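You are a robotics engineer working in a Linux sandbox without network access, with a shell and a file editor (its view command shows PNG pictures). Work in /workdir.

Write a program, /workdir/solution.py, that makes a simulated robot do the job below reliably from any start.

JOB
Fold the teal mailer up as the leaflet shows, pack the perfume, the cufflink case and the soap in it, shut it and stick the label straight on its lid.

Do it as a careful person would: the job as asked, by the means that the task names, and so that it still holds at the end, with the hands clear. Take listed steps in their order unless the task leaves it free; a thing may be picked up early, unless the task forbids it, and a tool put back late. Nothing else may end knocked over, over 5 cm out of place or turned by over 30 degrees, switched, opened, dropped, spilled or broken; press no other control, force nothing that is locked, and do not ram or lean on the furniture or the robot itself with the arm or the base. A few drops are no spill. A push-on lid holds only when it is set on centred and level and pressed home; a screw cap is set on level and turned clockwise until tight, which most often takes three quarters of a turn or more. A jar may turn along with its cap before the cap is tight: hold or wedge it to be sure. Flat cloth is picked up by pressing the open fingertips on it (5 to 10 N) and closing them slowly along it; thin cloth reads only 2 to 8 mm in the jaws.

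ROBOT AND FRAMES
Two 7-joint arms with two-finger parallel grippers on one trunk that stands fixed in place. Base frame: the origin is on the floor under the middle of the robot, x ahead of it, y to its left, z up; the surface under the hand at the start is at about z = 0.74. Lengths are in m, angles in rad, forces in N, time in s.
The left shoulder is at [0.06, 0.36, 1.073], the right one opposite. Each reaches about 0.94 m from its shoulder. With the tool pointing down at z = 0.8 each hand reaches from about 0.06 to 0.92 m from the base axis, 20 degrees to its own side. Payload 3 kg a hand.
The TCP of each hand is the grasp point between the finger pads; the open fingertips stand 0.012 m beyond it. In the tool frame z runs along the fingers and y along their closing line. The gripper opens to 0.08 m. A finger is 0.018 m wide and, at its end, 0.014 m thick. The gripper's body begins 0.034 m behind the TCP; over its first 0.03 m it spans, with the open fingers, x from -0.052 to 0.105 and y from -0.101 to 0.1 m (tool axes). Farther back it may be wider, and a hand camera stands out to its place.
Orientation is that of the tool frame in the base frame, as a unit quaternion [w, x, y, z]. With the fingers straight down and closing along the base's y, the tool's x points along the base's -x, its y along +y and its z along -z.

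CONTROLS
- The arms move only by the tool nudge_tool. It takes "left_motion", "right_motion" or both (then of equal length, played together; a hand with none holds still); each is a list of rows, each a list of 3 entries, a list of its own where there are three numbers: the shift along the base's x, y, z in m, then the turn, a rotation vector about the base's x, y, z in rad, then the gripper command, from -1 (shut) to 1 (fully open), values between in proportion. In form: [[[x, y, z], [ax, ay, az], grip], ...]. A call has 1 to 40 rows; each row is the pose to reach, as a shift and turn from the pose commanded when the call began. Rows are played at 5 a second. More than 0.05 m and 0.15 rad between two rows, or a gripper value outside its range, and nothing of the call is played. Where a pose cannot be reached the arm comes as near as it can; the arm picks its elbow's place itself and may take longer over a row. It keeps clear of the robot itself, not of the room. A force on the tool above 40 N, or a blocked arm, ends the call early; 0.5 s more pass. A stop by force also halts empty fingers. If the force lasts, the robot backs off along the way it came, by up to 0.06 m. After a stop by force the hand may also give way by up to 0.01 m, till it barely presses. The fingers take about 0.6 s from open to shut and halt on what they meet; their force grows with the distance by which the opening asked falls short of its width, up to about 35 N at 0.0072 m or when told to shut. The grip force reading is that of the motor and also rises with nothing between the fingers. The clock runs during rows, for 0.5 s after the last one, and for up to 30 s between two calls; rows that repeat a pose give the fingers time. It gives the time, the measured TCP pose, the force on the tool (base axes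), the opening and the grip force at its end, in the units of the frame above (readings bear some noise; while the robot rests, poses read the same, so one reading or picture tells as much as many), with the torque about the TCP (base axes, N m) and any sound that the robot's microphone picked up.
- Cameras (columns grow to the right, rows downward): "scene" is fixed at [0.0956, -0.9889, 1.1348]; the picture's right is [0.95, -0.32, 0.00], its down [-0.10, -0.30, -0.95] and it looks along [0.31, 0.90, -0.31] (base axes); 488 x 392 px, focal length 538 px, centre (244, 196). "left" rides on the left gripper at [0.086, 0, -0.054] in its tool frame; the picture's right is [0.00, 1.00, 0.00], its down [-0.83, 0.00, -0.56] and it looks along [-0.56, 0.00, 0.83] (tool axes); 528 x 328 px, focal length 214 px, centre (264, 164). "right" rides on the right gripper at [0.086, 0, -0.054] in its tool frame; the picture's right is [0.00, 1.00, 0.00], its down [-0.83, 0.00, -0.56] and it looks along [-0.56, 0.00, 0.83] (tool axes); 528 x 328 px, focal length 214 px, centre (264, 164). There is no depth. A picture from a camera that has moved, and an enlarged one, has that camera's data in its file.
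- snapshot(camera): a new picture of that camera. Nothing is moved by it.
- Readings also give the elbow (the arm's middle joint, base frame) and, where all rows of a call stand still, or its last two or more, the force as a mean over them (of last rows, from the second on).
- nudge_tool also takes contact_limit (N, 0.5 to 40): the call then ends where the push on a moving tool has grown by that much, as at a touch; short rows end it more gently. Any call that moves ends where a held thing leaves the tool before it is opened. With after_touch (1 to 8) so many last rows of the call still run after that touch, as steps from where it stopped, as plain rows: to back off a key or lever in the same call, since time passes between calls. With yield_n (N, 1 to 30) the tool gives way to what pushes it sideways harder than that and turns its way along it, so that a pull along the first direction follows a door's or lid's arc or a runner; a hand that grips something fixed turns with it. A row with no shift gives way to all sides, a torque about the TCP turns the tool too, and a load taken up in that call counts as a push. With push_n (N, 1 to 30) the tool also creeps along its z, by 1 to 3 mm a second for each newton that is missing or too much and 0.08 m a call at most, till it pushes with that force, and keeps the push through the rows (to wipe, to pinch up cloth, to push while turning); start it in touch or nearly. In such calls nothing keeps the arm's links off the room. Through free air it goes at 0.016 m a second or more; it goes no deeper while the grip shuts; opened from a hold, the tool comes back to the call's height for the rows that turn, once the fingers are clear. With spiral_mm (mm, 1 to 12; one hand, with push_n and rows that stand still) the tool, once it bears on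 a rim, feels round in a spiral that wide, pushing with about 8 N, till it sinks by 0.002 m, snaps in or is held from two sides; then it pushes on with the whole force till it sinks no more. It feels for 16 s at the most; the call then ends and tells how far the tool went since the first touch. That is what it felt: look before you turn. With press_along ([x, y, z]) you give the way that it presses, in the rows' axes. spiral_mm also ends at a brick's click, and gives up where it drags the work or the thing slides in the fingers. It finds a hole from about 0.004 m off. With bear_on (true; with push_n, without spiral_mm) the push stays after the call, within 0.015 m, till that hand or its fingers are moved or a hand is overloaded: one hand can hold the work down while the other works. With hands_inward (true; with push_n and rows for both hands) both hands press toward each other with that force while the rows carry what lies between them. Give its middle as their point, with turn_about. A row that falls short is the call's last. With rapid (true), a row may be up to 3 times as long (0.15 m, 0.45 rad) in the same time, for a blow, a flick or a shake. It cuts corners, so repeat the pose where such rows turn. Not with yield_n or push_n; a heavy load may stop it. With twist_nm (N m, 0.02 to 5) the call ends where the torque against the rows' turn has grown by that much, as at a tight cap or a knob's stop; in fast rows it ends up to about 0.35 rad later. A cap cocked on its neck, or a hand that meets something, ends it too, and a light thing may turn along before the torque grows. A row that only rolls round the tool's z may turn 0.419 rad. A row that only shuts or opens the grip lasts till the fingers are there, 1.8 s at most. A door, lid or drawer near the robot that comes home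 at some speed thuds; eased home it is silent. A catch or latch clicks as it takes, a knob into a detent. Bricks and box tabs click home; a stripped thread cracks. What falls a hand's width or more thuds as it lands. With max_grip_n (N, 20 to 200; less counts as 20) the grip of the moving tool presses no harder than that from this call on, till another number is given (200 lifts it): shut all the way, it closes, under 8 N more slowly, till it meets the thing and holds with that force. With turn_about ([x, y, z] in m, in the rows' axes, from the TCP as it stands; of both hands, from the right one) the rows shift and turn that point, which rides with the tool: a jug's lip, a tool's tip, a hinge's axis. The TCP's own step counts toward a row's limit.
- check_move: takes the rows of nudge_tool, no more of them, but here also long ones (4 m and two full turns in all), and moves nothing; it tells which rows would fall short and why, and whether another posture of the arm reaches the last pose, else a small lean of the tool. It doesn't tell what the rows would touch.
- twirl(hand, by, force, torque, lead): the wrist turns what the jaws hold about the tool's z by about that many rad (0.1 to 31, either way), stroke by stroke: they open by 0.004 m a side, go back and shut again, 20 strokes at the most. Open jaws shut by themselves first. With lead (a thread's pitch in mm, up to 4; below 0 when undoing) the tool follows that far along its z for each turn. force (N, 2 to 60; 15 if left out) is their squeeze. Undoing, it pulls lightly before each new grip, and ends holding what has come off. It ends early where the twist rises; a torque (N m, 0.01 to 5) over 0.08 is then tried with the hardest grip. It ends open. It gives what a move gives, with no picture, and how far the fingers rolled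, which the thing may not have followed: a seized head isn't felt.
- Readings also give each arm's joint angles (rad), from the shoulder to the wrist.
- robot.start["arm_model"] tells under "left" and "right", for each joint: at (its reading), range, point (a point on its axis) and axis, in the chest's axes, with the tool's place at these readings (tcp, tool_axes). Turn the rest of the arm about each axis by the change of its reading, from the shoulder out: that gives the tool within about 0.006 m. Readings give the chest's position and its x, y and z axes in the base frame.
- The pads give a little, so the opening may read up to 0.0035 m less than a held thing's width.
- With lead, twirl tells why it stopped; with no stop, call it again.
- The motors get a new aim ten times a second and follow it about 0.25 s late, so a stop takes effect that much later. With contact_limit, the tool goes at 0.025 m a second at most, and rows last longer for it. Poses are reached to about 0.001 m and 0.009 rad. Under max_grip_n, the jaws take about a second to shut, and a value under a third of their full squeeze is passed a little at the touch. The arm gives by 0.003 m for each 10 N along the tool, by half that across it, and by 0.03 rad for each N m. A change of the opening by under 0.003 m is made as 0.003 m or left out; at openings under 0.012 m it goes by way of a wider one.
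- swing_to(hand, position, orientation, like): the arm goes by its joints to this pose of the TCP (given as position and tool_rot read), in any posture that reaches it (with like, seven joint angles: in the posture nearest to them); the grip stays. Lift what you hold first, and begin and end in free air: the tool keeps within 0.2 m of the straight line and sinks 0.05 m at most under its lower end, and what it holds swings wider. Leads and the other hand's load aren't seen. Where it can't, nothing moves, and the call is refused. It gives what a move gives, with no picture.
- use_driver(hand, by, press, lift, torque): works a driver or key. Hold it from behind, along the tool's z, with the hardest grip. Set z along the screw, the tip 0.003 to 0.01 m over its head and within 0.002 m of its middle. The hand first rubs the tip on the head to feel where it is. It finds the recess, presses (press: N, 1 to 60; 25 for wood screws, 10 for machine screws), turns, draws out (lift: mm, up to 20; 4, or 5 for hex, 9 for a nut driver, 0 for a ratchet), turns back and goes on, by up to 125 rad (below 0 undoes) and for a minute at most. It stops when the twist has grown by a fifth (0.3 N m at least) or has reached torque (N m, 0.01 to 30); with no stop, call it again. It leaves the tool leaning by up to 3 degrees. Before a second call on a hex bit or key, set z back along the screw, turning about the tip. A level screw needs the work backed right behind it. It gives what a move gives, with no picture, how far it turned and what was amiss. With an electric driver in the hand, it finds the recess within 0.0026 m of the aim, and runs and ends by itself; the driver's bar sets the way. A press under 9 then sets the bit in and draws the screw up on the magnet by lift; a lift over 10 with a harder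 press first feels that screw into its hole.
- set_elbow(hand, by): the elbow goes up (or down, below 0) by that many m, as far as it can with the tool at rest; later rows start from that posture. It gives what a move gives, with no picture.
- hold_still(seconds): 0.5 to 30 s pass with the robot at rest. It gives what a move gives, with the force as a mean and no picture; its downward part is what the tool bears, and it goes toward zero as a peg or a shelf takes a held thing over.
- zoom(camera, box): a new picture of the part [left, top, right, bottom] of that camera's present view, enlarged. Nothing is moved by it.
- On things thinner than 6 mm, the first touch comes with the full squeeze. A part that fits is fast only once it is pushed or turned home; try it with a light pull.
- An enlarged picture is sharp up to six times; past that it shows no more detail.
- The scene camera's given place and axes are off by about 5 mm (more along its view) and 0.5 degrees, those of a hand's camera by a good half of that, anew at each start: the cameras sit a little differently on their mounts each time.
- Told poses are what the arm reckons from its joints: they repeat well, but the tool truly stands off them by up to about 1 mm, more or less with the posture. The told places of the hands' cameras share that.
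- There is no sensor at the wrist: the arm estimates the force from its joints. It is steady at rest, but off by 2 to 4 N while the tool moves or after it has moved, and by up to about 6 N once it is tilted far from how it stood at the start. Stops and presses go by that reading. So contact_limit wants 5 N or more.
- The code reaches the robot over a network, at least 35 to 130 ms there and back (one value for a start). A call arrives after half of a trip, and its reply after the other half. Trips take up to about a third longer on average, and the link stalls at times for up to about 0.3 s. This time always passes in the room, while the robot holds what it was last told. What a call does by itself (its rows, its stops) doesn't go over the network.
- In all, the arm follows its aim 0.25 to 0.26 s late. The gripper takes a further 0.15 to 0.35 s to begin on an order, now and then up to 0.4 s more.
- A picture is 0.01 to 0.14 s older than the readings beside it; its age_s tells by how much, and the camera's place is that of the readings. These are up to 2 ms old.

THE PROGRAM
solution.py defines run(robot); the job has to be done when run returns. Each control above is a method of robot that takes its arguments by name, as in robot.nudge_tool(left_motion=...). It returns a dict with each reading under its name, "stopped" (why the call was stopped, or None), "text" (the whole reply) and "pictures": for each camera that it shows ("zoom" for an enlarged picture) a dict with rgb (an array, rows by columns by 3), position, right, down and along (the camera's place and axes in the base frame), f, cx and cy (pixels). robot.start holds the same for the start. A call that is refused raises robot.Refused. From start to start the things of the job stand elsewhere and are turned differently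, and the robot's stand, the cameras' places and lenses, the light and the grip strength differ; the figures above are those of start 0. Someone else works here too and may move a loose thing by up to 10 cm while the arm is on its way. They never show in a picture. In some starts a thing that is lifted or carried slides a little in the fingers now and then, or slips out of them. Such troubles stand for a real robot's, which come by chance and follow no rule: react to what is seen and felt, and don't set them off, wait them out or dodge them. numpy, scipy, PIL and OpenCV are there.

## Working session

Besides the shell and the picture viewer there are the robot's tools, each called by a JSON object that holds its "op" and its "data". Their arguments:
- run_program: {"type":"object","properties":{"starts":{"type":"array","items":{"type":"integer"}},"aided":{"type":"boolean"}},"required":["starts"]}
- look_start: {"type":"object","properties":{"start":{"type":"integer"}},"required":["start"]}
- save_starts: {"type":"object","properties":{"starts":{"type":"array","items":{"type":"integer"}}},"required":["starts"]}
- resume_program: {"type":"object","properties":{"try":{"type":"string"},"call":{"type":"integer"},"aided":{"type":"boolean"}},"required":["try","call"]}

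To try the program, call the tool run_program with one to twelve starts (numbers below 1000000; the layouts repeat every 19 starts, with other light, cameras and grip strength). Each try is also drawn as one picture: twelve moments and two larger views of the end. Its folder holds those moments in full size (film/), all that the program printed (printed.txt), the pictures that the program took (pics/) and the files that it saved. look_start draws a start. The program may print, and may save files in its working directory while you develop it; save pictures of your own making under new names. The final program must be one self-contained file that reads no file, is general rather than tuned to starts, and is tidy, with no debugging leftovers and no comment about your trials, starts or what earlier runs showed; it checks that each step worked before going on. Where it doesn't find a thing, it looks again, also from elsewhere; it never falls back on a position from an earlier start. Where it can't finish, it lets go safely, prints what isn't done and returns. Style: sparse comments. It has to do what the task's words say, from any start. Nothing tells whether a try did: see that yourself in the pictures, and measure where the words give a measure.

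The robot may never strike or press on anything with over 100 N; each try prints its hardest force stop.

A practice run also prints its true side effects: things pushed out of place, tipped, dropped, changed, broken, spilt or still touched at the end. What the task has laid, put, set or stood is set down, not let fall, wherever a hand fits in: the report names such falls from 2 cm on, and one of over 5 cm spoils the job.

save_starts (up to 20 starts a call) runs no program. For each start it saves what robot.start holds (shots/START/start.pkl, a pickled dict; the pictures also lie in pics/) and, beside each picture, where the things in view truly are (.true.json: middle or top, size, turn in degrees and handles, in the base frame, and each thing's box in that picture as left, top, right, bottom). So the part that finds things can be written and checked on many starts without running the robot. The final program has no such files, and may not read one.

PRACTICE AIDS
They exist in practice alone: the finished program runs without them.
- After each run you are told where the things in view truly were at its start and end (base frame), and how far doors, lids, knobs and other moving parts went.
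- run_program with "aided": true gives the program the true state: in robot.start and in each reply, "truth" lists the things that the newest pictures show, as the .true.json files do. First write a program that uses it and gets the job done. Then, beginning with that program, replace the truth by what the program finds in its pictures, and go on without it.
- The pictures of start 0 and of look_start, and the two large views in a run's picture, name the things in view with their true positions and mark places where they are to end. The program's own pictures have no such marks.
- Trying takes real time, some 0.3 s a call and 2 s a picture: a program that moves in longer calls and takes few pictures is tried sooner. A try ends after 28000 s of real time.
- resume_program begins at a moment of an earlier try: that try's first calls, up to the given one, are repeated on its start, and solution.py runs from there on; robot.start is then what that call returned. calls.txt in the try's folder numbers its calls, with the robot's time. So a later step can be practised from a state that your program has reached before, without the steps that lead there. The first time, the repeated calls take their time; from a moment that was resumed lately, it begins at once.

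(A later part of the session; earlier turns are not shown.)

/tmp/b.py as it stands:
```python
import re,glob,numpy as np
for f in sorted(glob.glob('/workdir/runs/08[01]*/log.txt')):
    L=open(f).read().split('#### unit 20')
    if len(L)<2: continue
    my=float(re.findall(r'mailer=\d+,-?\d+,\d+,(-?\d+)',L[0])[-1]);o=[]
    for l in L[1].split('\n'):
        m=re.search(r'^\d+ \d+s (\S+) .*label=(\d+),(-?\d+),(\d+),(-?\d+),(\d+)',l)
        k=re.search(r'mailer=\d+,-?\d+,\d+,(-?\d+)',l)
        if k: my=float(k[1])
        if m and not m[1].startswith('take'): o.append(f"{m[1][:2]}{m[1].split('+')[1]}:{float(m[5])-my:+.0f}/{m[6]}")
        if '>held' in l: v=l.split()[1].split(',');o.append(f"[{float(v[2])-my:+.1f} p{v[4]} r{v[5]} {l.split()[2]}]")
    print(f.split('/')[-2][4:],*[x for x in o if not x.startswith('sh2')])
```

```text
truly, at the start (base frame, m): teal mailer middle [0.399, -0.193, 0.741], turned -82.0 degrees; teal mailer inside top [0.403, -0.192, 0.743], turned -82.0 degrees; cufflink case middle [0.504, 0.202, 0.75], turned -155.0 degrees; soap middle [0.653, 0.077, 0.749], turned 6.0 degrees; label middle [0.524, -0.479, 0.815], turned -85.0 degrees; teal mailer right wall top middle [0.422, -0.346, 0.741], turned to 0.0 degrees (shut 90.0, open 0.0); teal mailer right outer wall middle [0.417, -0.313, 0.741], turned to -0.0 degrees (shut 90.0, open 0.0); teal mailer right inner wall middle [0.426, -0.379, 0.741], turned to 0.0 degrees (shut 90.0, open 0.0); teal mailer right back ear middle [0.503, -0.292, 0.741], turned to 0.0 degrees (shut 90.0, open 0.0); label feeder middle [0.565, -0.475, 0.777], turned -85.0 degrees; teal mailer right front ear middle [0.328, -0.318, 0.741], turned to -0.0 degrees (shut 90.0, open 0.0); teal mailer right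 lid wing middle [0.59, -0.268, 0.741], turned to 0.0 degrees (shut 90.0, open 0.0); leaflet middle [0.818, 0.15, 0.873], turned -92.0 degrees; teal mailer back wall middle [0.488, -0.18, 0.741], turned to -0.0 degrees (shut 90.0, open 0.0); teal mailer front wall middle [0.311, -0.205, 0.741], turned to 0.0 degrees (shut 90.0, open 0.0); teal mailer lid middle [0.575, -0.167, 0.741], turned to -0.0 degrees (shut 90.0, open 0.0)
truly, at the end (base frame, m): label middle [0.498, 0.028, 0.802], turned -87.0 degrees; teal mailer right wall top middle [0.498, -0.026, 0.803], turned to 79.0 degrees (shut 90.0, open 0.0); teal mailer left wall top middle [0.489, 0.149, 0.803], turned to 77.7 degrees (shut 90.0, open 0.0); teal mailer right outer wall middle [0.498, -0.029, 0.772], turned to 89.6 degrees (shut 90.0, open 0.0); teal mailer right lid wing middle [0.498, -0.018, 0.778], turned to 90.0 degrees (shut 90.0, open 0.0); teal mailer left outer wall middle [0.489, 0.153, 0.772], turned to 89.7 degrees (shut 90.0, open 0.0); teal mailer right inner wall middle [0.498, -0.022, 0.774], turned to 100.2 degrees (shut 90.0, open 0.0); teal mailer left inner wall middle [0.489, 0.145, 0.774], turned to 101.5 degrees (shut 90.0, open 0.0); teal mailer lid middle [0.494, 0.062, 0.8], turned to 91.5 degrees (shut 90.0, open 0.0); teal mailer front wall middle [0.434, 0.059, 0.772], turned to 89.6 degrees (shut 90.0, open 0.0); leaflet middle [0.818, 0.15, 0.873], turned -92.0 degrees; label feeder middle [0.565, -0.475, 0.777], turned -85.0 degrees
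truly, parts that move: teal mailer right wall top turns from 90 (shut) to 0 (open) degrees: 0 at the start, -0.1 to 80.7 on the way, 79 at the end; teal mailer right outer wall turns from 90 (shut) to 0 (open) degrees: -0 at the start, -0 to 90.4 on the way, 89.6 at the end; teal mailer right inner wall turns from 90 (shut) to 0 (open) degrees: 0 at the start, 0 to 123.7 on the way, 100.2 at the end; teal mailer right back ear turns from 90 (shut) to 0 (open) degrees: 0 at the start, -17.9 to 90 on the way, 89.5 at the end; teal mailer right front ear turns from 90 (shut) to 0 (open) degrees: -0 at the start, -33.8 to 90.1 on the way, 89.5 at the end; teal mailer right lid wing turns from 90 (shut) to 0 (open) degrees: 0 at the start, -0.1 to 160 on the way, 90 at the end; teal mailer back wall turns from 90 (shut) to 0 (open) degrees: -0 at the start, -0 to 144.2 on the way, 90.8 at the end; teal mailer front wall turns from 90 (shut) to 0 (open) degrees: 0 at the start, 0 to 148.4 on the way, 89.6 at the end
20:stick t=922

start 116: the program ran to its end; ended at 952 s after 453 calls; force stops 0; side effects: none; picture: runs/083_start116/film.png
truly, at the start (base frame, m): teal mailer middle [0.49, -0.272, 0.741], turned 72.0 degrees; perfume middle [0.465, 0.142, 0.751], turned -93.0 degrees; teal mailer inside top [0.487, -0.271, 0.743], turned 72.0 degrees; cufflink case middle [0.41, 0.026, 0.75], turned -59.0 degrees; soap middle [0.309, 0.09, 0.749], turned -34.0 degrees; label middle [0.348, -0.549, 0.815], turned -94.0 degrees; teal mailer left outer wall middle [0.452, -0.387, 0.741], turned to -0.0 degrees (shut 90.0, open 0.0); teal mailer left back ear middle [0.371, -0.352, 0.741], turned to 0.0 degrees (shut 90.0, open 0.0); teal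 mailer left wall top middle [0.441, -0.42, 0.741], turned to 0.0 degrees (shut 90.0, open 0.0); teal mailer back wall middle [0.405, -0.244, 0.741], turned to -0.0 degrees (shut 90.0, open 0.0); teal mailer left inner wall middle [0.431, -0.451, 0.741], turned to 0.0 degrees (shut 90.0, open 0.0); teal mailer left front ear middle [0.538, -0.408, 0.741], turned to -0.0 degrees (shut 90.0, open 0.0); teal mailer left lid wing middle [0.289, -0.313, 0.741], turned to 0.0 degrees (shut 90.0, open 0.0); teal mailer front wall middle [0.575, -0.3, 0.741], turned to 0.0 degrees (shut 90.0, open 0.0); leaflet middle [0.807, -0.102, 0.873], turned -90.0 degrees; teal mailer lid middle [0.322, -0.216, 0.741], turned to -0.0 degrees (shut 90.0, open 0.0)
truly, at the end (base frame, m): label middle [0.521, 0.029, 0.802], turned -87.0 degrees; teal mailer right wall top middle [0.519, -0.027, 0.803], turned to 78.2 degrees (shut 90.0, open 0.0); teal mailer left wall top middle [0.508, 0.148, 0.803], turned to 77.8 degrees (shut 90.0, open 0.0); teal mailer right outer wall middle [0.52, -0.03, 0.772], turned to 89.7 degrees (shut 90.0, open 0.0); teal mailer right lid wing middle [0.519, -0.018, 0.778], turned to 91.8 degrees (shut 90.0, open 0.0); teal mailer left outer wall middle [0.508, 0.152, 0.772], turned to 89.7 degrees (shut 90.0, open 0.0); teal mailer right inner wall middle [0.519, -0.023, 0.774], turned to 101.0 degrees (shut 90.0, open 0.0); teal mailer left inner wall middle [0.508, 0.145, 0.774], turned to 101.4 degrees (shut 90.0, open 0.0); teal mailer lid middle [0.514, 0.061, 0.8], turned to 91.5 degrees (shut 90.0, open 0.0); teal mailer front wall middle [0.455, 0.057, 0.772], turned to 89.6 degrees (shut 90.0, open 0.0); leaflet middle [0.807, -0.102, 0.873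], turned -90.0 degrees
truly, parts that move: teal mailer left outer wall turns from 90 (shut) to 0 (open) degrees: -0 at the start, -0 to 90.4 on the way, 89.7 at the end; teal mailer left back ear turns from 90 (shut) to 0 (open) degrees: 0 at the start, -17.3 to 94.2 on the way, 89.5 at the end; teal mailer left wall top turns from 90 (shut) to 0 (open) degrees: 0 at the start, 0 to 79.9 on the way, 77.8 at the end; teal mailer back wall turns from 90 (shut) to 0 (open) degrees: -0 at the start, -0 to 143.9 on the way, 90.8 at the end; teal mailer left inner wall turns from 90 (shut) to 0 (open) degrees: 0 at the start, 0 to 123.4 on the way, 101.4 at the end; teal mailer left front ear turns from 90 (shut) to 0 (open) degrees: -0 at the start, -27.9 to 90 on the way, 89.5 at the end; teal mailer left lid wing turns from 90 (shut) to 0 (open) degrees: 0 at the start, -14 to 159.6 on the way, 90.1 at the end; teal mailer front wall turns from 90 (shut) to 0 (open) degrees: 0 at the start, 0 to 146.6 on the way, 89.6 at the end
20:stick t=952

start 117: the program ran to its end; ended at 871 s after 419 calls; force stops 0; side effects: none; picture: runs/083_start117/film.png
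truly, at the start (base frame, m): teal mailer middle [0.467, -0.25, 0.741], turned -85.0 degrees; perfume middle [0.579, 0.01, 0.751], turned -45.0 degrees; teal mailer inside top [0.471, -0.25, 0.743], turned -85.0 degrees; cufflink case middle [0.489, 0.081, 0.75], turned 93.0 degrees; soap middle [0.517, 0.198, 0.749], turned -66.0 degrees; label middle [0.635, -0.427, 0.815], turned -89.0 degrees; teal mailer right outer wall middle [0.478, -0.371, 0.741], turned to -0.0 degrees (shut 90.0, open 0.0); teal mailer right wall top middle [0.481, -0.405, 0.741], turned to 0.0 degrees (shut 90.0, open 0.0); teal mailer right inner wall middle [0.484, -0.438, 0.741], turned to 0.0 degrees (shut 90.0, open 0.0); teal mailer right back ear middle [0.565, -0.355, 0.741], turned to 0.0 degrees (shut 90.0, open 0.0); teal mailer right front ear middle [0.39, -0.371, 0.741], turned to -0.0 degrees (shut 90.0, open 0.0); label feeder middle [0.676, -0.426, 0.777], turned -89.0 degrees; teal mailer left inner wall middle [0.45, -0.062, 0.741], turned to 0.0 degrees (shut 90.0, open 0.0); teal mailer back wall middle [0.557, -0.242, 0.741], turned to -0.0 degrees (shut 90.0, open 0.0); teal mailer front wall middle [0.379, -0.258, 0.741], turned to 0.0 degrees (shut 90.0, open 0.0); teal mailer right lid wing middle [0.654, -0.336, 0.741], turned to 0.0 degrees (shut 90.0, open 0.0)
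truly, at the end (base frame, m): label middle [0.466, -0.028, 0.802], turned -86.0 degrees; teal mailer right wall top middle [0.465, -0.083, 0.803], turned to 78.5 degrees (shut 90.0, open 0.0); teal mailer left wall top middle [0.454, 0.092, 0.803], turned to 77.6 degrees (shut 90.0, open 0.0); teal mailer right outer wall middle [0.465, -0.087, 0.772], turned to 89.7 degrees (shut 90.0, open 0.0); teal mailer right lid wing middle [0.465, -0.074, 0.778], turned to 91.5 degrees (shut 90.0, open 0.0); teal mailer right inner wall middle [0.465, -0.079, 0.774], turned to 100.6 degrees (shut 90.0, open 0.0); teal mailer left outer wall middle [0.454, 0.095, 0.772], turned to 89.7 degrees (shut 90.0, open 0.0); teal mailer left inner wall middle [0.454, 0.088, 0.774], turned to 101.6 degrees (shut 90.0, open 0.0); teal mailer lid middle [0.46, 0.004, 0.8], turned to 91.5 degrees (shut 90.0, open 0.0); teal mailer front wall middle [0.4, 0.0, 0.772], turned to 89.6 degrees (shut 90.0, open 0.0); teal mailer tuck flap middle [0.403, 0.001, 0.771], turned to 88.0 degrees (shut 90.0, open 0.0); label feeder middle [0.677, -0.426, 0.777], turned -89.0 degrees
truly, parts that move: teal mailer right outer wall turns from 90 (shut) to 0 (open) degrees: -0 at the start, -0 to 90.4 on the way, 89.7 at the end; teal mailer right wall top turns from 90 (shut) to 0 (open) degrees: 0 at the start, -0.1 to 80.1 on the way, 78.5 at the end; teal mailer right inner wall turns from 90 (shut) to 0 (open) degrees: 0 at the start, 0 to 123.6 on the way, 100.6 at the end; teal mailer right back ear turns from 90 (shut) to 0 (open) degrees: 0 at the start, -19.7 to 90.3 on the way, 89.5 at the end; teal mailer right front ear turns from 90 (shut) to 0 (open) degrees: -0 at the start, -26.7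 to 90.8 on the way, 89.5 at the end; teal mailer left inner wall turns from 90 (shut) to 0 (open) degrees: 0 at the start, 0 to 126.1 on the way, 101.6 at the end; teal mailer back wall turns from 90 (shut) to 0 (open) degrees: -0 at the start, -0 to 144.9 on the way, 90.8 at the end; teal mailer front wall turns from 90 (shut) to 0 (open) degrees: 0 at the start, 0 to 146 on the way, 89.6 at the end
20:stick t=871

start 118: the program ran to its end; ended at 852 s after 422 calls; force stops 0; side effects: none; picture: runs/083_start118/film.png
truly, at the start (base frame, m): teal mailer middle [0.533, 0.03, 0.741], turned -21.0 degrees; perfume middle [0.394, 0.252, 0.751], turned -120.0 degrees; teal mailer inside top [0.534, 0.034, 0.743], turned -21.0 degrees; cufflink case middle [0.685, 0.363, 0.75], turned -68.0 degrees; soap middle [0.534, 0.372, 0.749], turned -71.0 degrees; label middle [0.535, -0.272, 0.815], turned -118.0 degrees; teal mailer front wall middle [0.501, -0.053, 0.741], turned to 0.0 degrees (shut 90.0, open 0.0); teal mailer left front ear middle [0.395, -0.011, 0.741], turned to -0.0 degrees (shut 90.0, open 0.0); teal mailer right front ear middle [0.607, -0.093, 0.741], turned to -0.0 degrees (shut 90.0, open 0.0); teal mailer left outer wall middle [0.42, 0.074, 0.741], turned to -0.0 degrees (shut 90.0, open 0.0); teal mailer right outer wall middle [0.646, -0.014, 0.741], turned to -0.0 degrees (shut 90.0, open 0.0); teal mailer left wall top middle [0.388, 0.086, 0.741], turned to 0.0 degrees (shut 90.0, open 0.0); label feeder middle [0.572, -0.291, 0.777], turned -118.0 degrees; teal mailer right wall top middle [0.678, -0.026, 0.741], turned to 0.0 degrees (shut 90.0, open 0.0); teal mailer back wall middle [0.565, 0.114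, 0.741], turned to -0.0 degrees (shut 90.0, open 0.0); teal mailer left lid wing middle [0.502, 0.233, 0.741], turned to 0.0 degrees (shut 90.0, open 0.0)
truly, at the end (base frame, m): label middle [0.46, 0.086, 0.802], turned -87.0 degrees; teal mailer left wall top middle [0.452, 0.208, 0.803], turned to 78.0 degrees (shut 90.0, open 0.0); teal mailer right wall top middle [0.461, 0.033, 0.803], turned to 78.4 degrees (shut 90.0, open 0.0); teal mailer left outer wall middle [0.452, 0.211, 0.772], turned to 89.7 degrees (shut 90.0, open 0.0); teal mailer right outer wall middle [0.462, 0.029, 0.772], turned to 89.7 degrees (shut 90.0, open 0.0); teal mailer right lid wing middle [0.462, 0.041, 0.778], turned to 90.1 degrees (shut 90.0, open 0.0); teal mailer left inner wall middle [0.452, 0.204, 0.774], turned to 101.2 degrees (shut 90.0, open 0.0); teal mailer right inner wall middle [0.461, 0.036, 0.774], turned to 100.8 degrees (shut 90.0, open 0.0); teal mailer lid middle [0.457, 0.12, 0.8], turned to 91.5 degrees (shut 90.0, open 0.0); teal mailer front wall middle [0.398, 0.117, 0.772], turned to 89.6 degrees (shut 90.0, open 0.0); label feeder middle [0.572, -0.291, 0.777], turned -118.0 degrees
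truly, parts that move: teal mailer front wall turns from 90 (shut) to 0 (open) degrees: 0 at the start, 0 to 143.2 on the way, 89.6 at the end; teal mailer left front ear turns from 90 (shut) to 0 (open) degrees: -0 at the start, -18.8 to 90 on the way, 89.5 at the end; teal mailer right front ear turns from 90 (shut) to 0 (open) degrees: -0 at the start, -18.8 to 90.1 on the way, 89.5 at the end; teal mailer left outer wall turns from 90 (shut) to 0 (open) degrees: -0 at the start, -0 to 90.4 on the way, 89.7 at the end; teal mailer right outer wall turns from 90 (shut) to 0 (open) degrees: -0 at the start, -0 to 90.4 on the way, 89.7 at the end; teal mailer left wall top turns from 90 (shut) to 0 (open) degrees: 0 at the start, 0 to 80.1 on the way, 78 at the end; teal mailer right wall top turns from 90 (shut) to 0 (open) degrees: 0 at the start, -0.1 to 79.8 on the way, 78.4 at the end; teal mailer back wall turns from 90 (shut) to 0 (open) degrees: -0 at the start, -0 to 144.7 on the way, 90.8 at the end
20:stick t=852

start 119: the program ran to its end; ended at 947 s after 467 calls; force stops 0; side effects: none; picture: runs/083_start119/film.png
truly, at the start (base frame, m): teal mailer middle [0.403, -0.129, 0.741], turned 25.0 degrees; perfume middle [0.445, 0.19, 0.751], turned 85.0 degrees; teal mailer inside top [0.402, -0.125, 0.743], turned 25.0 degrees; cufflink case middle [0.547, 0.139, 0.75], turned -161.0 degrees; soap middle [0.578, 0.264, 0.749], turned -14.0 degrees; label middle [0.438, -0.49, 0.815], turned -55.0 degrees; leaflet middle [0.796, 0.134, 0.873], turned -81.0 degrees; teal mailer front wall middle [0.441, -0.21, 0.741], turned to 0.0 degrees (shut 90.0, open 0.0); teal mailer right front ear middle [0.544, -0.161,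 0.741], turned to -0.0 degrees (shut 90.0, open 0.0); teal mailer right lid wing middle [0.421, 0.076, 0.741], turned to 0.0 degrees (shut 90.0, open 0.0); teal mailer right back ear middle [0.469, -0.001, 0.741], turned to 0.0 degrees (shut 90.0, open 0.0); teal mailer right inner wall middle [0.575, -0.05, 0.741], turned to 0.0 degrees (shut 90.0, open 0.0); teal mailer right outer wall middle [0.514, -0.078, 0.741], turned to -0.0 degrees (shut 90.0, open 0.0); teal mailer right wall top middle [0.544, -0.064, 0.741], turned to 0.0 degrees (shut 90.0, open 0.0); teal mailer left front ear middle [0.337, -0.257, 0.741], turned to -0.0 degrees (shut 90.0, open 0.0); teal mailer left outer wall middle [0.293, -0.18, 0.741], turned to -0.0 degrees (shut 90.0, open 0.0)
truly, at the end (base frame, m): label middle [0.497, -0.035, 0.802], turned -88.0 degrees; teal mailer left wall top middle [0.491, 0.088, 0.803], turned to 77.7 degrees (shut 90.0, open 0.0); teal mailer right wall top middle [0.5, -0.087, 0.803], turned to 78.0 degrees (shut 90.0, open 0.0); teal mailer left outer wall middle [0.49, 0.091, 0.772], turned to 89.7 degrees (shut 90.0, open 0.0); teal mailer right outer wall middle [0.5, -0.091, 0.772], turned to 89.7 degrees (shut 90.0, open 0.0); teal mailer right lid wing middle [0.5, -0.078, 0.778], turned to 92.0 degrees (shut 90.0, open 0.0); teal mailer right inner wall middle [0.499, -0.083, 0.774], turned to 101.1 degrees (shut 90.0, open 0.0); teal mailer left inner wall middle [0.491, 0.084, 0.774], turned to 101.4 degrees (shut 90.0, open 0.0); teal mailer lid middle [0.496, 0.0, 0.8], turned to 91.5 degrees (shut 90.0, open 0.0); teal mailer front wall middle [0.436, -0.003, 0.772], turned to 89.6 degrees (shut 90.0, open 0.0); teal mailer tuck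 flap middle [0.439, -0.003, 0.771], turned to 88.1 degrees (shut 90.0, open 0.0); label feeder middle [0.472, -0.466, 0.777], turned -55.0 degrees; leaflet middle [0.796, 0.134, 0.873], turned -81.0 degrees
truly, parts that move: teal mailer front wall turns from 90 (shut) to 0 (open) degrees: 0 at the start, 0 to 146.9 on the way, 89.6 at the end; teal mailer right front ear turns from 90 (shut) to 0 (open) degrees: -0 at the start, -27.9 to 90.1 on the way, 89.5 at the end; teal mailer right lid wing turns from 90 (shut) to 0 (open) degrees: 0 at the start, 0 to 160 on the way, 92 at the end; teal mailer right back ear turns from 90 (shut) to 0 (open) degrees: 0 at the start, -19.2 to 90.1 on the way, 89.5 at the end; teal mailer right inner wall turns from 90 (shut) to 0 (open) degrees: 0 at the start, 0 to 125.9 on the way, 101.1 at the end; teal mailer right outer wall turns from 90 (shut) to 0 (open) degrees: -0 at the start, -0 to 90.5 on the way, 89.7 at the end; teal mailer right wall top turns from 90 (shut) to 0 (open) degrees: 0 at the start, -0.1 to 79.5 on the way, 78 at the end; teal mailer left front ear turns from 90 (shut) to 0 (open) degrees: -0 at the start, -27.9 to 94 on the way, 89.5 at the end
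20:stick t=947

start 120: the program ran to its end; ended at 825 s after 399 calls; force stops 0; side effects: none; picture: runs/083_start120/film.png
truly, at the start (base frame, m): teal mailer middle [0.433, -0.084, 0.741], turned -94.0 degrees; perfume middle [0.56, 0.193, 0.751], turned -163.0 degrees; teal mailer inside top [0.437, -0.085, 0.743], turned -94.0 degrees; cufflink case middle [0.374, 0.243, 0.75], turned 105.0 degrees; soap middle [0.468, 0.248, 0.749], turned 98.0 degrees; label middle [0.567, -0.399, 0.815], turned -77.0 degrees; teal mailer right back ear middle [0.513, -0.204, 0.741], turned to 0.0 degrees (shut 90.0, open 0.0); label feeder middle [0.607, -0.389, 0.777], turned -77.0 degrees; teal mailer right lid wing middle [0.604, -0.198, 0.741], turned to 0.0 degrees (shut 90.0, open 0.0); leaflet middle [0.808, 0.16, 0.873], turned -77.0 degrees; teal mailer right wall top middle [0.422, -0.239, 0.741], turned to 0.0 degrees (shut 90.0, open 0.0); teal mailer right outer wall middle [0.425, -0.206, 0.741], turned to -0.0 degrees (shut 90.0, open 0.0); teal mailer right inner wall middle [0.42, -0.273, 0.741], turned to 0.0 degrees (shut 90.0, open 0.0); teal mailer back wall middle [0.522, -0.09, 0.741], turned to -0.0 degrees (shut 90.0, open 0.0); teal mailer lid middle [0.61, -0.096, 0.741], turned to -0.0 degrees (shut 90.0, open 0.0); teal mailer right front ear middle [0.337, -0.192, 0.741], turned to -0.0 degrees (shut 90.0, open 0.0)
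truly, at the end (base frame, m): label middle [0.526, 0.013, 0.802], turned -87.0 degrees; teal mailer left wall top middle [0.516, 0.132, 0.803], turned to 78.3 degrees (shut 90.0, open 0.0); teal mailer right wall top middle [0.526, -0.043, 0.803], turned to 78.1 degrees (shut 90.0, open 0.0); teal mailer left outer wall middle [0.516, 0.135, 0.772], turned to 89.7 degrees (shut 90.0, open 0.0); teal mailer right outer wall middle [0.526, -0.047, 0.772], turned to 89.7 degrees (shut 90.0, open 0.0); teal mailer right lid wing middle [0.526, -0.035, 0.778], turned to 91.7 degrees (shut 90.0, open 0.0); teal mailer right inner wall middle [0.526, -0.04, 0.774], turned to 101.1 degrees (shut 90.0, open 0.0); teal mailer left inner wall middle [0.516, 0.128, 0.774], turned to 100.9 degrees (shut 90.0, open 0.0); teal mailer lid middle [0.522, 0.044, 0.8], turned to 91.5 degrees (shut 90.0, open 0.0); teal mailer front wall middle [0.462, 0.041, 0.772], turned to 89.6 degrees (shut 90.0, open 0.0); teal mailer tuck flap middle [0.465, 0.041, 0.771], turned to 88.0 degrees (shut 90.0, open 0.0); teal mailer back wall middle [0.58, 0.047, 0.772], turned to 90.8 degrees (shut 90.0, open 0.0); label feeder middle [0.607, -0.389, 0.777], turned -77.0 degrees; leaflet middle [0.808, 0.16, 0.873], turned -77.0 degrees
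truly, parts that move: teal mailer right back ear turns from 90 (shut) to 0 (open) degrees: 0 at the start, -17.9 to 90 on the way, 89.5 at the end; teal mailer right lid wing turns from 90 (shut) to 0 (open) degrees: 0 at the start, -0.1 to 161 on the way, 91.7 at the end; teal mailer right wall top turns from 90 (shut) to 0 (open) degrees: 0 at the start, -0.1 to 79.5 on the way, 78.1 at the end; teal mailer right outer wall turns from 90 (shut) to 0 (open) degrees: -0 at the start, -0 to 90.4 on the way, 89.7 at the end; teal mailer right inner wall turns from 90 (shut) to 0 (open) degrees: 0 at the start, 0 to 124.3 on the way, 101.1 at the end; teal mailer back wall turns from 90 (shut) to 0 (open) degrees: -0 at the start, -0 to 144.2 on the way, 90.8 at the end; teal mailer lid turns from 90 (shut) to 0 (open) degrees: -0 at the start, -2.1 to 91.5 on the way, 91.5 at the end; teal mailer right front ear turns from 90 (shut) to 0 (open) degrees: -0 at the start, -27.9 to 90.1 on the way, 89.5 at the end
20:stick t=825

start 121: the program ran to its end; ended at 1001 s after 521 calls; force stops 0; side effects: none; picture: runs/083_start121/film.png
truly, at the start (base frame, m): teal mailer middle [0.482, 0.049, 0.741], turned -144.0 degrees; perfume middle [0.485, 0.337, 0.751], turned 55.0 degrees; teal mailer inside top [0.484, 0.045, 0.743], turned -144.0 degrees; cufflink case middle [0.656, 0.369, 0.75], turned 88.0 degrees; soap middle [0.344, 0.215, 0.749], turned -132.0 degrees; label middle [0.382, -0.283, 0.815], turned -56.0 degrees; teal mailer back wall middle [0.535, -0.023, 0.741], turned to -0.0 degrees (shut 90.0, open 0.0); teal mailer right back ear middle [0.443, -0.09, 0.741], turned to 0.0 degrees (shut 90.0, open 0.0); teal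 mailer right outer wall middle [0.384, -0.023, 0.741], turned to -0.0 degrees (shut 90.0, open 0.0); teal mailer lid middle [0.587, -0.094, 0.741], turned to -0.0 degrees (shut 90.0, open 0.0); teal mailer right lid wing middle [0.506, -0.155, 0.741], turned to 0.0 degrees (shut 90.0, open 0.0); teal mailer right wall top middle [0.357, -0.044, 0.741], turned to 0.0 degrees (shut 90.0, open 0.0); teal mailer left front ear middle [0.521, 0.187, 0.741], turned to -0.0 degrees (shut 90.0, open 0.0); teal mailer right inner wall middle [0.33, -0.063, 0.741], turned to 0.0 degrees (shut 90.0, open 0.0); teal mailer left back ear middle [0.626, 0.045, 0.741], turned to 0.0 degrees (shut 90.0, open 0.0); teal mailer front wall middle [0.429, 0.12, 0.741], turned to 0.0 degrees (shut 90.0, open 0.0)
truly, at the end (base frame, m): label middle [0.53, 0.054, 0.802], turned -87.0 degrees; teal mailer right wall top middle [0.531, 0.0, 0.803], turned to 77.9 degrees (shut 90.0, open 0.0); teal mailer left wall top middle [0.52, 0.175, 0.803], turned to 77.2 degrees (shut 90.0, open 0.0); teal mailer right outer wall middle [0.531, -0.003, 0.772], turned to 89.7 degrees (shut 90.0, open 0.0); teal mailer right lid wing middle [0.531, 0.009, 0.778], turned to 92.5 degrees (shut 90.0, open 0.0); teal mailer right inner wall middle [0.53, 0.004, 0.774], turned to 101.2 degrees (shut 90.0, open 0.0); teal mailer left outer wall middle [0.52, 0.179, 0.772], turned to 89.7 degrees (shut 90.0, open 0.0); teal mailer left inner wall middle [0.52, 0.172, 0.774], turned to 101.9 degrees (shut 90.0, open 0.0); teal mailer lid middle [0.526, 0.088, 0.8], turned to 91.5 degrees (shut 90.0, open 0.0); teal mailer front wall middle [0.466, 0.084, 0.772], turned to 89.5 degrees (shut 90.0, open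 0.0); label feeder middle [0.416, -0.26, 0.777], turned -56.0 degrees; teal mailer back wall middle [0.584, 0.091, 0.772], turned to 90.8 degrees (shut 90.0, open 0.0); leaflet middle [0.811, 0.268, 0.873], turned -91.0 degrees
truly, parts that move: teal mailer back wall turns from 90 (shut) to 0 (open) degrees: -0 at the start, -0 to 143.5 on the way, 90.8 at the end; teal mailer right back ear turns from 90 (shut) to 0 (open) degrees: 0 at the start, -16.3 to 90.1 on the way, 89.5 at the end; teal mailer right outer wall turns from 90 (shut) to 0 (open) degrees: -0 at the start, -0 to 90.5 on the way, 89.7 at the end; teal mailer lid turns from 90 (shut) to 0 (open) degrees: -0 at the start, -1.6 to 91.5 on the way, 91.5 at the end; teal mailer right lid wing turns from 90 (shut) to 0 (open) degrees: 0 at the start, -0.1 to 162.7 on the way, 92.5 at the end; teal mailer right wall top turns from 90 (shut) to 0 (open) degrees: 0 at the start, -0.1 to 79.5 on the way, 77.9 at the end; teal mailer left front ear turns from 90 (shut) to 0 (open) degrees: -0 at the start, -14.6 to 90 on the way, 89.5 at the end; teal mailer right inner wall turns from 90 (shut) to 0 (open) degrees: 0 at the start, 0 to 128 on the way, 101.2 at the end
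20:stick t=1001

start 122: the program ran to its end; ended at 925 s after 446 calls; force stops 0; side effects: none; picture: runs/083_start122/film.png
truly, at the start (base frame, m): teal mailer middle [0.363, -0.012, 0.741], turned -117.0 degrees; perfume middle [0.469, 0.31, 0.751], turned 180.0 degrees; teal mailer inside top [0.367, -0.014, 0.743], turned -117.0 degrees; cufflink case middle [0.588, 0.132, 0.75], turned -137.0 degrees; soap middle [0.365, 0.348, 0.749], turned 104.0 degrees; label middle [0.562, -0.42, 0.815], turned -88.0 degrees; leaflet middle [0.76, 0.195, 0.873], turned -98.0 degrees; teal mailer right lid wing middle [0.476, -0.184, 0.741], turned to 0.0 degrees (shut 90.0, open 0.0); teal mailer right back ear middle [0.391, -0.153, 0.741], turned to 0.0 degrees (shut 90.0, open 0.0); teal mailer lid middle [0.521, -0.092, 0.741], turned to -0.0 degrees (shut 90.0, open 0.0); teal mailer tuck flap middle [0.597, -0.13, 0.741], turned to -0.0 degrees (shut 90.0, open 0.0); teal mailer back wall middle [0.443, -0.053, 0.741], turned to -0.0 degrees (shut 90.0, open 0.0); teal mailer left inner wall middle [0.448, 0.156, 0.741], turned to 0.0 degrees (shut 90.0, open 0.0); teal mailer right outer wall middle [0.308, -0.121, 0.741], turned to -0.0 degrees (shut 90.0, open 0.0); teal mailer left wall top middle [0.433, 0.126, 0.741], turned to 0.0 degrees (shut 90.0, open 0.0); teal mailer right wall top middle [0.293, -0.151, 0.741], turned to 0.0 degrees (shut 90.0, open 0.0)
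truly, at the end (base frame, m): label middle [0.479, 0.081, 0.802], turned -88.0 degrees; teal mailer left wall top middle [0.471, 0.202, 0.803], turned to 77.6 degrees (shut 90.0, open 0.0); teal mailer right wall top middle [0.48, 0.027, 0.803], turned to 78.1 degrees (shut 90.0, open 0.0); teal mailer left outer wall middle [0.47, 0.205, 0.772], turned to 89.7 degrees (shut 90.0, open 0.0); teal mailer left lid wing middle [0.472, 0.193, 0.778], turned to 91.6 degrees (shut 90.0, open 0.0); teal mailer right outer wall middle [0.48, 0.024, 0.772], turned to 89.7 degrees (shut 90.0, open 0.0); teal mailer right lid wing middle [0.48, 0.036, 0.778], turned to 90.9 degrees (shut 90.0, open 0.0); teal mailer left inner wall middle [0.471, 0.198, 0.774], turned to 101.6 degrees (shut 90.0, open 0.0); teal mailer right inner wall middle [0.48, 0.031, 0.774], turned to 101.0 degrees (shut 90.0, open 0.0); teal mailer lid middle [0.476, 0.115, 0.8], turned to 91.5 degrees (shut 90.0, open 0.0); teal mailer front wall middle [0.416, 0.111, 0.772], turned to 89.6 degrees (shut 90.0, open 0.0); teal mailer tuck flap middle [0.419, 0.112, 0.771], turned to 88.1 degrees (shut 90.0, open 0.0); teal mailer back wall middle [0.534, 0.118, 0.772], turned to 90.8 degrees (shut 90.0, open 0.0); leaflet middle [0.76, 0.195, 0.873], turned -98.0 degrees; label feeder middle [0.603, -0.419, 0.777], turned -88.0 degrees
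truly, parts that move: teal mailer right lid wing turns from 90 (shut) to 0 (open) degrees: 0 at the start, 0 to 160.3 on the way, 90.9 at the end; teal mailer right back ear turns from 90 (shut) to 0 (open) degrees: 0 at the start, -20.7 to 90.1 on the way, 89.5 at the end; teal mailer lid turns from 90 (shut) to 0 (open) degrees: -0 at the start, -1.8 to 91.5 on the way, 91.5 at the end; teal mailer tuck flap turns from 90 (shut) to 0 (open) degrees: -0 at the start, -0.1 to 106.3 on the way, 88.1 at the end; teal mailer back wall turns from 90 (shut) to 0 (open) degrees: -0 at the start, -0 to 145.3 on the way, 90.8 at the end; teal mailer left inner wall turns from 90 (shut) to 0 (open) degrees: 0 at the start, 0 to 127.3 on the way, 101.6 at the end; teal mailer right outer wall turns from 90 (shut) to 0 (open) degrees: -0 at the start, -0 to 90.5 on the way, 89.7 at the end; teal mailer left wall top turns from 90 (shut) to 0 (open) degrees: 0 at the start, 0 to 79.6 on the way, 77.6 at the end
20:stick t=925

start 123: the program ran to its end; ended at 836 s after 409 calls; force stops 0; side effects: none; picture: runs/083_start123/film.png
truly, at the start (base frame, m): teal mailer middle [0.521, 0.024, 0.741], turned -122.0 degrees; perfume middle [0.691, 0.272, 0.751], turned 139.0 degrees; teal mailer inside top [0.525, 0.022, 0.743], turned -122.0 degrees; cufflink case middle [0.472, 0.348, 0.75], turned -145.0 degrees; soap middle [0.726, 0.109, 0.749], turned -31.0 degrees; label middle [0.534, -0.399, 0.815], turned -60.0 degrees; teal mailer right lid wing middle [0.62, -0.156, 0.741], turned to 0.0 degrees (shut 90.0, open 0.0); label feeder middle [0.569, -0.378, 0.777], turned -60.0 degrees; teal mailer right back ear middle [0.537, -0.119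, 0.741], turned to 0.0 degrees (shut 90.0, open 0.0); teal mailer left front ear middle [0.506, 0.168, 0.741], turned to -0.0 degrees (shut 90.0, open 0.0); teal mailer left inner wall middle [0.621, 0.185, 0.741], turned to 0.0 degrees (shut 90.0, open 0.0); teal mailer lid middle [0.672, -0.069, 0.741], turned to -0.0 degrees (shut 90.0, open 0.0); teal mailer tuck flap middle [0.744, -0.113, 0.741], turned to -0.0 degrees (shut 90.0, open 0.0); teal mailer left wall top middle [0.603, 0.157, 0.741], turned to 0.0 degrees (shut 90.0, open 0.0); teal mailer back wall middle [0.598, -0.023, 0.741], turned to -0.0 degrees (shut 90.0, open 0.0); teal mailer left outer wall middle [0.585, 0.128, 0.741], turned to -0.0 degrees (shut 90.0, open 0.0)
truly, at the end (base frame, m): label middle [0.511, 0.035, 0.802], turned -87.0 degrees; teal mailer right wall top middle [0.511, -0.022, 0.803], turned to 78.0 degrees (shut 90.0, open 0.0); teal mailer left wall top middle [0.498, 0.153, 0.803], turned to 77.0 degrees (shut 90.0, open 0.0); teal mailer right lid wing middle [0.511, -0.013, 0.778], turned to 91.2 degrees (shut 90.0, open 0.0); teal mailer right outer wall middle [0.511, -0.025, 0.772], turned to 89.7 degrees (shut 90.0, open 0.0); teal mailer right inner wall middle [0.51, -0.018, 0.774], turned to 101.1 degrees (shut 90.0, open 0.0); teal mailer left outer wall middle [0.498, 0.156, 0.772], turned to 89.7 degrees (shut 90.0, open 0.0); teal mailer left inner wall middle [0.499, 0.149, 0.774], turned to 102.2 degrees (shut 90.0, open 0.0); teal mailer lid middle [0.505, 0.065, 0.8], turned to 91.5 degrees (shut 90.0, open 0.0); teal mailer front wall middle [0.445, 0.061, 0.772], turned to 89.6 degrees (shut 90.0, open 0.0); teal mailer tuck flap middle [0.448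, 0.061, 0.771], turned to 88.1 degrees (shut 90.0, open 0.0); teal mailer back wall middle [0.563, 0.07, 0.772], turned to 90.8 degrees (shut 90.0, open 0.0); label feeder middle [0.569, -0.378, 0.777], turned -60.0 degrees
truly, parts that move: teal mailer right lid wing turns from 90 (shut) to 0 (open) degrees: 0 at the start, -0.4 to 161.4 on the way, 91.2 at the end; teal mailer right back ear turns from 90 (shut) to 0 (open) degrees: 0 at the start, -18.4 to 94.9 on the way, 89.5 at the end; teal mailer left front ear turns from 90 (shut) to 0 (open) degrees: -0 at the start, -17.9 to 90 on the way, 89.5 at the end; teal mailer left inner wall turns from 90 (shut) to 0 (open) degrees: 0 at the start, 0 to 122.3 on the way, 102.2 at the end; teal mailer lid turns from 90 (shut) to 0 (open) degrees: -0 at the start, -1.9 to 91.5 on the way, 91.5 at the end; teal mailer tuck flap turns from 90 (shut) to 0 (open) degrees: -0 at the start, -0 to 104.5 on the way, 88.1 at the end; teal mailer left wall top turns from 90 (shut) to 0 (open) degrees: 0 at the start, 0 to 79.5 on the way, 77 at the end; teal mailer back wall turns from 90 (shut) to 0 (open) degrees: -0 at the start, -0 to 144.4 on the way, 90.8 at the end
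20:stick t=836
```

```bash
cd /workdir; sed -i 's/08\[01\]/083/' /tmp/b.py; python3 /tmp/b.py; for d in runs/083_*; do echo "== $d"; grep -n '!!' $d/log.txt | grep -v 'heard: click' | grep -v 'left the tool' | cut -c1-190; done
```

```text
start112 sh3:-2/30 [-2.5 p-0.8 r-27.0 1.00] [-2.5 p-0.8 r-27.0 1.00] [-2.5 p-0.8 r-27.0 1.00] [-2.5 p-0.8 r-27.0 1.00] [-2.5 p-0.8 r-27.0 1.00] [-2.5 p-0.8 r-27.0 1.00] [-0.6 p0.4 r-26.2 0.98] [-0.6 p0.4 r-26.2 0.98] [-0.6 p0.4 r-26.2 0.98] [-0.6 p0.4 r-26.2 0.98] [-0.6 p0.4 r-26.2 0.98] [-0.6 p0.5 r-26.2 0.98] st15:+0/29 la6:+0/27 la7:-2/46 la8:+0/2
start113 [+5.7 p-4.2 r-25.5 0.14] [-2.0 p-4.3 r-4.9 0.47] [-0.6 p-1.8 r-0.7 0.47] [-7.4 p0.0 r-26.0 0.22] [-3.7 p-7.6 r-8.5 0.45] [-3.6 p-7.5 r-8.2 0.45] sh3:+2/30 [+1.4 p-0.8 r-25.1 0.98] [+1.4 p-0.8 r-25.1 0.98] [+1.4 p-0.8 r-25.1 0.98] [+1.4 p-0.8 r-25.1 0.98] [+1.4 p-0.8 r-25.1 0.98] [+1.4 p-0.8 r-25.1 0.98] st15:+1/30 la6:+1/29 la7:-1/54 la8:+1/2
start114 sh3:+0/29 [-0.7 p-1.1 r-25.8 1.00] [-0.7 p-1.1 r-25.8 1.00] [-0.7 p-1.1 r-25.8 1.00] [-0.7 p-1.1 r-25.8 1.00] [-0.7 p-1.1 r-25.8 1.00] [-0.7 p-1.1 r-25.8 1.00] st15:+0/29 la6:+0/29 la7:-3/54 la8:+0/2 pr3:+0/2
start115 sh3:-1/30 [-1.2 p-1.6 r-26.6 0.98] [-1.2 p-1.6 r-26.6 0.98] [-1.2 p-1.6 r-26.6 0.98] [-1.2 p-1.6 r-26.6 0.98] [-1.2 p-1.6 r-26.6 0.98] [-1.2 p-1.6 r-26.6 0.98] la5:-1/29 la6:-1/28 la7:-3/47 la8:+0/2
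start116 sh3:-1/30 [-1.3 p0.0 r-26.9 0.95] [-1.3 p0.0 r-26.9 0.95] [-1.3 p0.0 r-26.9 0.95] [-1.3 p0.0 r-26.9 0.95] [-1.3 p0.0 r-26.9 0.95] [-1.3 p0.0 r-26.9 0.95] st15:-1/29 la6:-1/29 la7:-3/50 la8:-1/2
start117 sh3:+2/30 [+0.8 p-2.3 r-26.1 1.00] [+0.8 p-2.3 r-26.1 1.00] [+0.8 p-2.3 r-26.1 1.00] [+0.8 p-2.3 r-26.1 1.00] [+0.8 p-2.3 r-26.1 1.00] [+0.8 p-2.3 r-26.1 1.00] st15:+1/29 [+1.5 p1.5 r-24.7 1.00] [+1.5 p1.5 r-24.7 1.00] [+1.5 p1.5 r-24.7 1.00] [+1.5 p1.5 r-24.7 1.00] [+1.5 p1.5 r-24.7 1.00] [+1.5 p1.5 r-24.7 1.00] la6:+1/29 la7:-2/56 la8:+1/2
start118 sh3:+0/29 [-0.9 p-1.7 r-28.0 1.00] [-0.9 p-1.7 r-28.0 1.00] [-0.9 p-1.7 r-28.0 1.00] [-0.9 p-1.7 r-28.0 1.00] [-0.9 p-1.7 r-28.0 1.00] [-0.9 p-1.7 r-28.0 1.00] st15:+0/29 la6:+0/29 la7:-4/52 la8:-1/2
start119 sh3:-1/30 [-1.6 p-1.9 r-24.4 1.00] [-1.6 p-1.9 r-24.4 1.00] [-1.6 p-1.9 r-24.4 1.00] [-1.6 p-1.9 r-24.4 1.00] [-1.6 p-1.9 r-24.4 1.00] [-1.6 p-1.9 r-24.4 1.00] st15:-1/29 [-0.6 p0.9 r-25.0 1.00] [-0.6 p0.9 r-25.0 1.00] [-0.6 p0.9 r-25.0 1.00] [-0.6 p0.9 r-25.0 1.00] [-0.6 p0.9 r-25.0 1.00] [-0.6 p0.9 r-25.0 1.00] la6:-1/29 la7:-5/58 la8:-1/2
start120 sh3:-2/29 [-2.1 p0.6 r-26.3 1.00] [-2.1 p0.6 r-26.3 1.00] [-2.1 p0.6 r-26.3 1.00] [-2.1 p0.6 r-26.3 1.00] [-2.1 p0.6 r-26.3 1.00] [-2.1 p0.6 r-26.3 1.00] st15:-1/29 [-0.7 p0.0 r-26.8 1.00] [-0.7 p0.0 r-26.8 1.00] [-0.6 p0.0 r-26.8 1.00] [-0.7 p0.0 r-26.8 1.00] [-0.7 p0.0 r-26.8 1.00] [-0.7 p0.0 r-26.8 1.00] la5:+0/29 la6:+0/27 la7:-2/47 la8:+0/2
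start121 sh3:-1/30 [-1.5 p-1.7 r-26.8 1.00] [-1.5 p-1.7 r-26.8 1.00] [-1.5 p-1.7 r-26.8 1.00] [-1.5 p-1.7 r-26.8 1.00] [-1.5 p-1.7 r-26.8 1.00] [-1.5 p-1.7 r-26.8 1.00] st15:-1/29 [-0.2 p0.3 r-26.0 1.00] [-0.2 p0.3 r-26.0 1.00] [-0.2 p0.3 r-26.0 1.00] [-0.2 p0.3 r-26.0 1.00] [-0.2 p0.3 r-26.0 1.00] [-0.2 p0.3 r-26.0 1.00] la6:-1/28 la7:-3/47 la8:-1/2 pr3:-1/2
start122 sh3:+0/30 [-0.7 p-1.2 r-26.7 0.98] [-0.7 p-1.2 r-26.7 0.98] [-0.7 p-1.2 r-26.7 0.98] [-0.7 p-1.2 r-26.7 0.98] [-0.7 p-1.2 r-26.7 0.98] [-0.7 p-1.2 r-26.7 0.98] st15:-1/29 la6:-1/29 la7:-4/55 la8:-2/41 la9:-1/2
start123 sh3:+1/30 [+0.5 p-2.0 r-26.8 1.00] [+0.5 p-2.0 r-26.8 1.00] [+0.5 p-2.0 r-26.8 1.00] [+0.5 p-2.0 r-26.8 1.00] [+0.5 p-2.0 r-26.8 1.00] [+0.5 p-2.0 r-26.8 1.00] st15:+1/29 la6:+1/29 la7:-4/57 la8:-2/37 la9:-1/2
== runs/083_start112
== runs/083_start113
33:  !! Stopped the cufflink case is not where it was
398:  !! Stopped the label is not between the fingers
== runs/083_start114
332:  !! Stopped the soap is not where it was
== runs/083_start115
93:89 164s fold_front+12   FW=9 !! stopped in row 6 (left hand): the force on the tool passed its limit at 40 N (the readings are from after the 
94:  !! Stopped stopped in row 6 (left hand): the force on the tool passed its limit a
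256:264 542s pinch_wall+5   !! stopped in row 5 (right hand): the force on the tool passed its limit at 40 N (the readings are from after the
257:  !! Stopped stopped in row 5 (right hand): the force on the tool passed its limit 
== runs/083_start116
== runs/083_start117
41:39 62s skirt+7   !! left hand out of reach, approached as far as the arm can: row 2 (row 2: joint 6, 7 at its end (1 is at the sho
42:40 62s seen_from+6   !! left hand out of reach, approached as far as the arm can: row 1 (row 1: joint 6, 7 at its end (1 is at the sho
43:  !! Cramped out of reach
== runs/083_start118
== runs/083_start119
== runs/083_start120
33:30 swing+4 !! REFUSED swing_to it found no way there; nothing moved
== runs/083_start121
341:370 688s set_down+2   case=511,450,750,89,0 !! stopped in row 6 (left hand): the force on the tool changed by as much as was asked; the commanded pose now li
342:  !! Stopped stopped in row 6 (left hand): the force on the tool changed by as much
== runs/083_start122
== runs/083_start123
```

```bash
cd /workdir && sed -n '376,425p' runs/083_start113/log.txt | cut -c1-200; echo; sed -n '322,365p' runs/083_start121/log.txt | cut -c1-200; echo; sed -n 30,55p runs/083_start117/log.txt | cut -c1-200
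```

```text
410 822s skirt+7   
411 823s seen_from+6   
  >find label 687,-184,-82 match=0.38 share=0.85 4.0,-7.6,4.5
413 825s skirt+7   
414 826s seen_from+6   
  >find label 687,-183,-82 match=0.64 share=0.46 3.8,-7.5,4.4
416 829s skirt+7   
417 830s seen_from+6   
  >find label 710,-177,-87 match=0.38 share=0.07 26.5,-0.9,-0.6
419 833s take_label+1   
420 834s take_label+3   
421 838s take_label+4   
422 840s take_label+5   
423 841s take_label+6   
424 846s show_label+2   
425 847s show_label+3   
  >held 452.2,58.1,-82.3,104.8,-4.2,-25.5 0.14
  >held 460.7,-11.6,-90.0,130.0,-4.3,-4.9 0.47
  >held 460.7,-13.8,-88.6,127.6,-1.8,-0.7 0.47
  >held 466.5,-10.7,-95.4,105.0,0.0,-26.0 0.22
  >held 468.4,-23.8,-91.7,105.1,-7.6,-8.5 0.45
  >held 468.4,-23.9,-91.6,105.1,-7.5,-8.2 0.45
  !! Stopped the label is not between the fingers
427 850s withdraw+11   
428 853s withdraw+11   
429 858s mailer_views+2   
432 860s mailer_views+4   
433 864s swing_to   
435 866s mailer_views+5   
436 868s mailer_views+4   
438 870s mailer_views+5   
  >look 457,19,-88 share=0.86 ov=0.77 cpu=0.3 err=-1.2,-0.1,0.2
  >find label  match=0.14 share=0.86 
439 873s skirt+7   
440 874s seen_from+6   
  >find label 710,-177,-87 match=0.49 share=0.17 26.5,-0.9,-0.6
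442 877s skirt+7   
443 878s seen_from+6   
  >find label 687,-184,-81 match=0.63 share=0.44 4.1,-7.8,4.8
445 880s skirt+7   
446 881s seen_from+6   
  >find label 687,-184,-81 match=0.38 share=0.44 4.1,-7.8,4.8
448 884s skirt+7   
449 886s seen_from+6   
  >find label 321,-537,-86 match=0.76 share=0.21 -2.3,-0.9,-0.3
451 888s skirt+7   
452 889s seen_from+6   
  >find label 322,-536,-86 match=0.86 share=0.11 -1.2,0.1,0.0
454 892s take_label+1   
455 893s take_label+3   

347 654s mailer_views+4   
349 657s mailer_views+5   BW=89 
  >look 561,-37,-89 share=0.75 ov=0.81 cpu=0.2 err=1.1,-0.8,0.5
350 659s free_wall+3   
351 661s mailer_views+2   
354 663s mailer_views+4   
356 666s mailer_views+5   
357 668s mailer_views+4   
359 671s mailer_views+5   
  >look 560,-36,-90 share=0.79 ov=0.77 cpu=0.3 err=0.5,0.3,0.0
360 674s skirt+7   
361 675s seen_from+6   
  >find cufflink case 518,257,-89 match=0.72 share=0.25 -0.2,1.1,0.6
363 677s pick+4   
364 678s skirt+7   
366 681s pick+8   
367 682s pick+9   
368 683s pick+12   case=518,256,778,90,1 
369 686s skirt+7   case=505,449,759,89,26 
370 688s set_down+2   case=511,450,750,89,0 !! stopped in row 6 (left hand): the force on the tool changed by as much as was asked; the commanded pose now li
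  !! Stopped stopped in row 6 (left hand): the force on the tool changed by as much
371 690s set_down+4   
372 692s skirt+7   
373 693s seen_from+6   
  >find cufflink case 511,450,-90 match=0.76 share=0.18 0.4,0.2,0.7
375 694s pick+4   
376 695s skirt+7   
378 698s pick+8   
379 699s pick+9   
380 700s pick+12   case=511,449,777,89,0 
381 704s skirt+7   case=549,178,779,90,2 
383 709s stow+14   case=581,-60,825,90,2 
384 712s set_down+2   case=581,-60,764,90,2 
385 714s set_down+4   case=581,-60,753,90,0 
386 716s stow+17   
387 719s mailer_views+2   
390 721s mailer_views+4   
392 724s mailer_views+5   
393 726s mailer_views+4   
395 729s mailer_views+5   
  >look 561,-36,-90 share=0.78 ov=0.71 cpu=0.3 err=0.5,0.3,0.0
#### unit 16 the soap could not be pa call 395
396 731s pinch_wall+3   
397 734s pinch_wall+5   

27 41s skirt+7   
28 42s seen_from+6   
  >find cufflink case 488,82,-87 match=0.71 share=0.25 -1.4,1.0,0.4
30 44s pick+4   
31 45s skirt+7   
33 48s pick+8   
34 50s pick+9   
35 50s pick+12   case=488,82,778,93,0 
36 55s skirt+7   case=422,370,778,90,1 
37 57s set_down+2   case=422,370,751,90,1 
38 60s set_down+4   
39 62s skirt+7   !! left hand out of reach, approached as far as the arm can: row 2 (row 2: joint 6, 7 at its end (1 is at the sho
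40 62s seen_from+6   !! left hand out of reach, approached as far as the arm can: row 1 (row 1: joint 6, 7 at its end (1 is at the sho
  !! Cramped out of reach
41 66s swing_to   
42 67s seen_from+6   
  >find cufflink case 421,371,-90 match=0.83 share=0.20 -1.1,0.8,-0.3
44 70s skirt+7   leaflet=864,36,873,-84,0 
45 72s seen_from+6   
  >find perfume 579,11,-45 match=0.86 share=0.19 0.0,1.1,-0.3
47 73s pick+4   
48 74s skirt+7   
50 77s pick+8   
51 78s pick+9   
52 79s pick+12   perfume=579,11,779,-45,0 
53 84s skirt+7   perfume=622,330,780,0,0 
```

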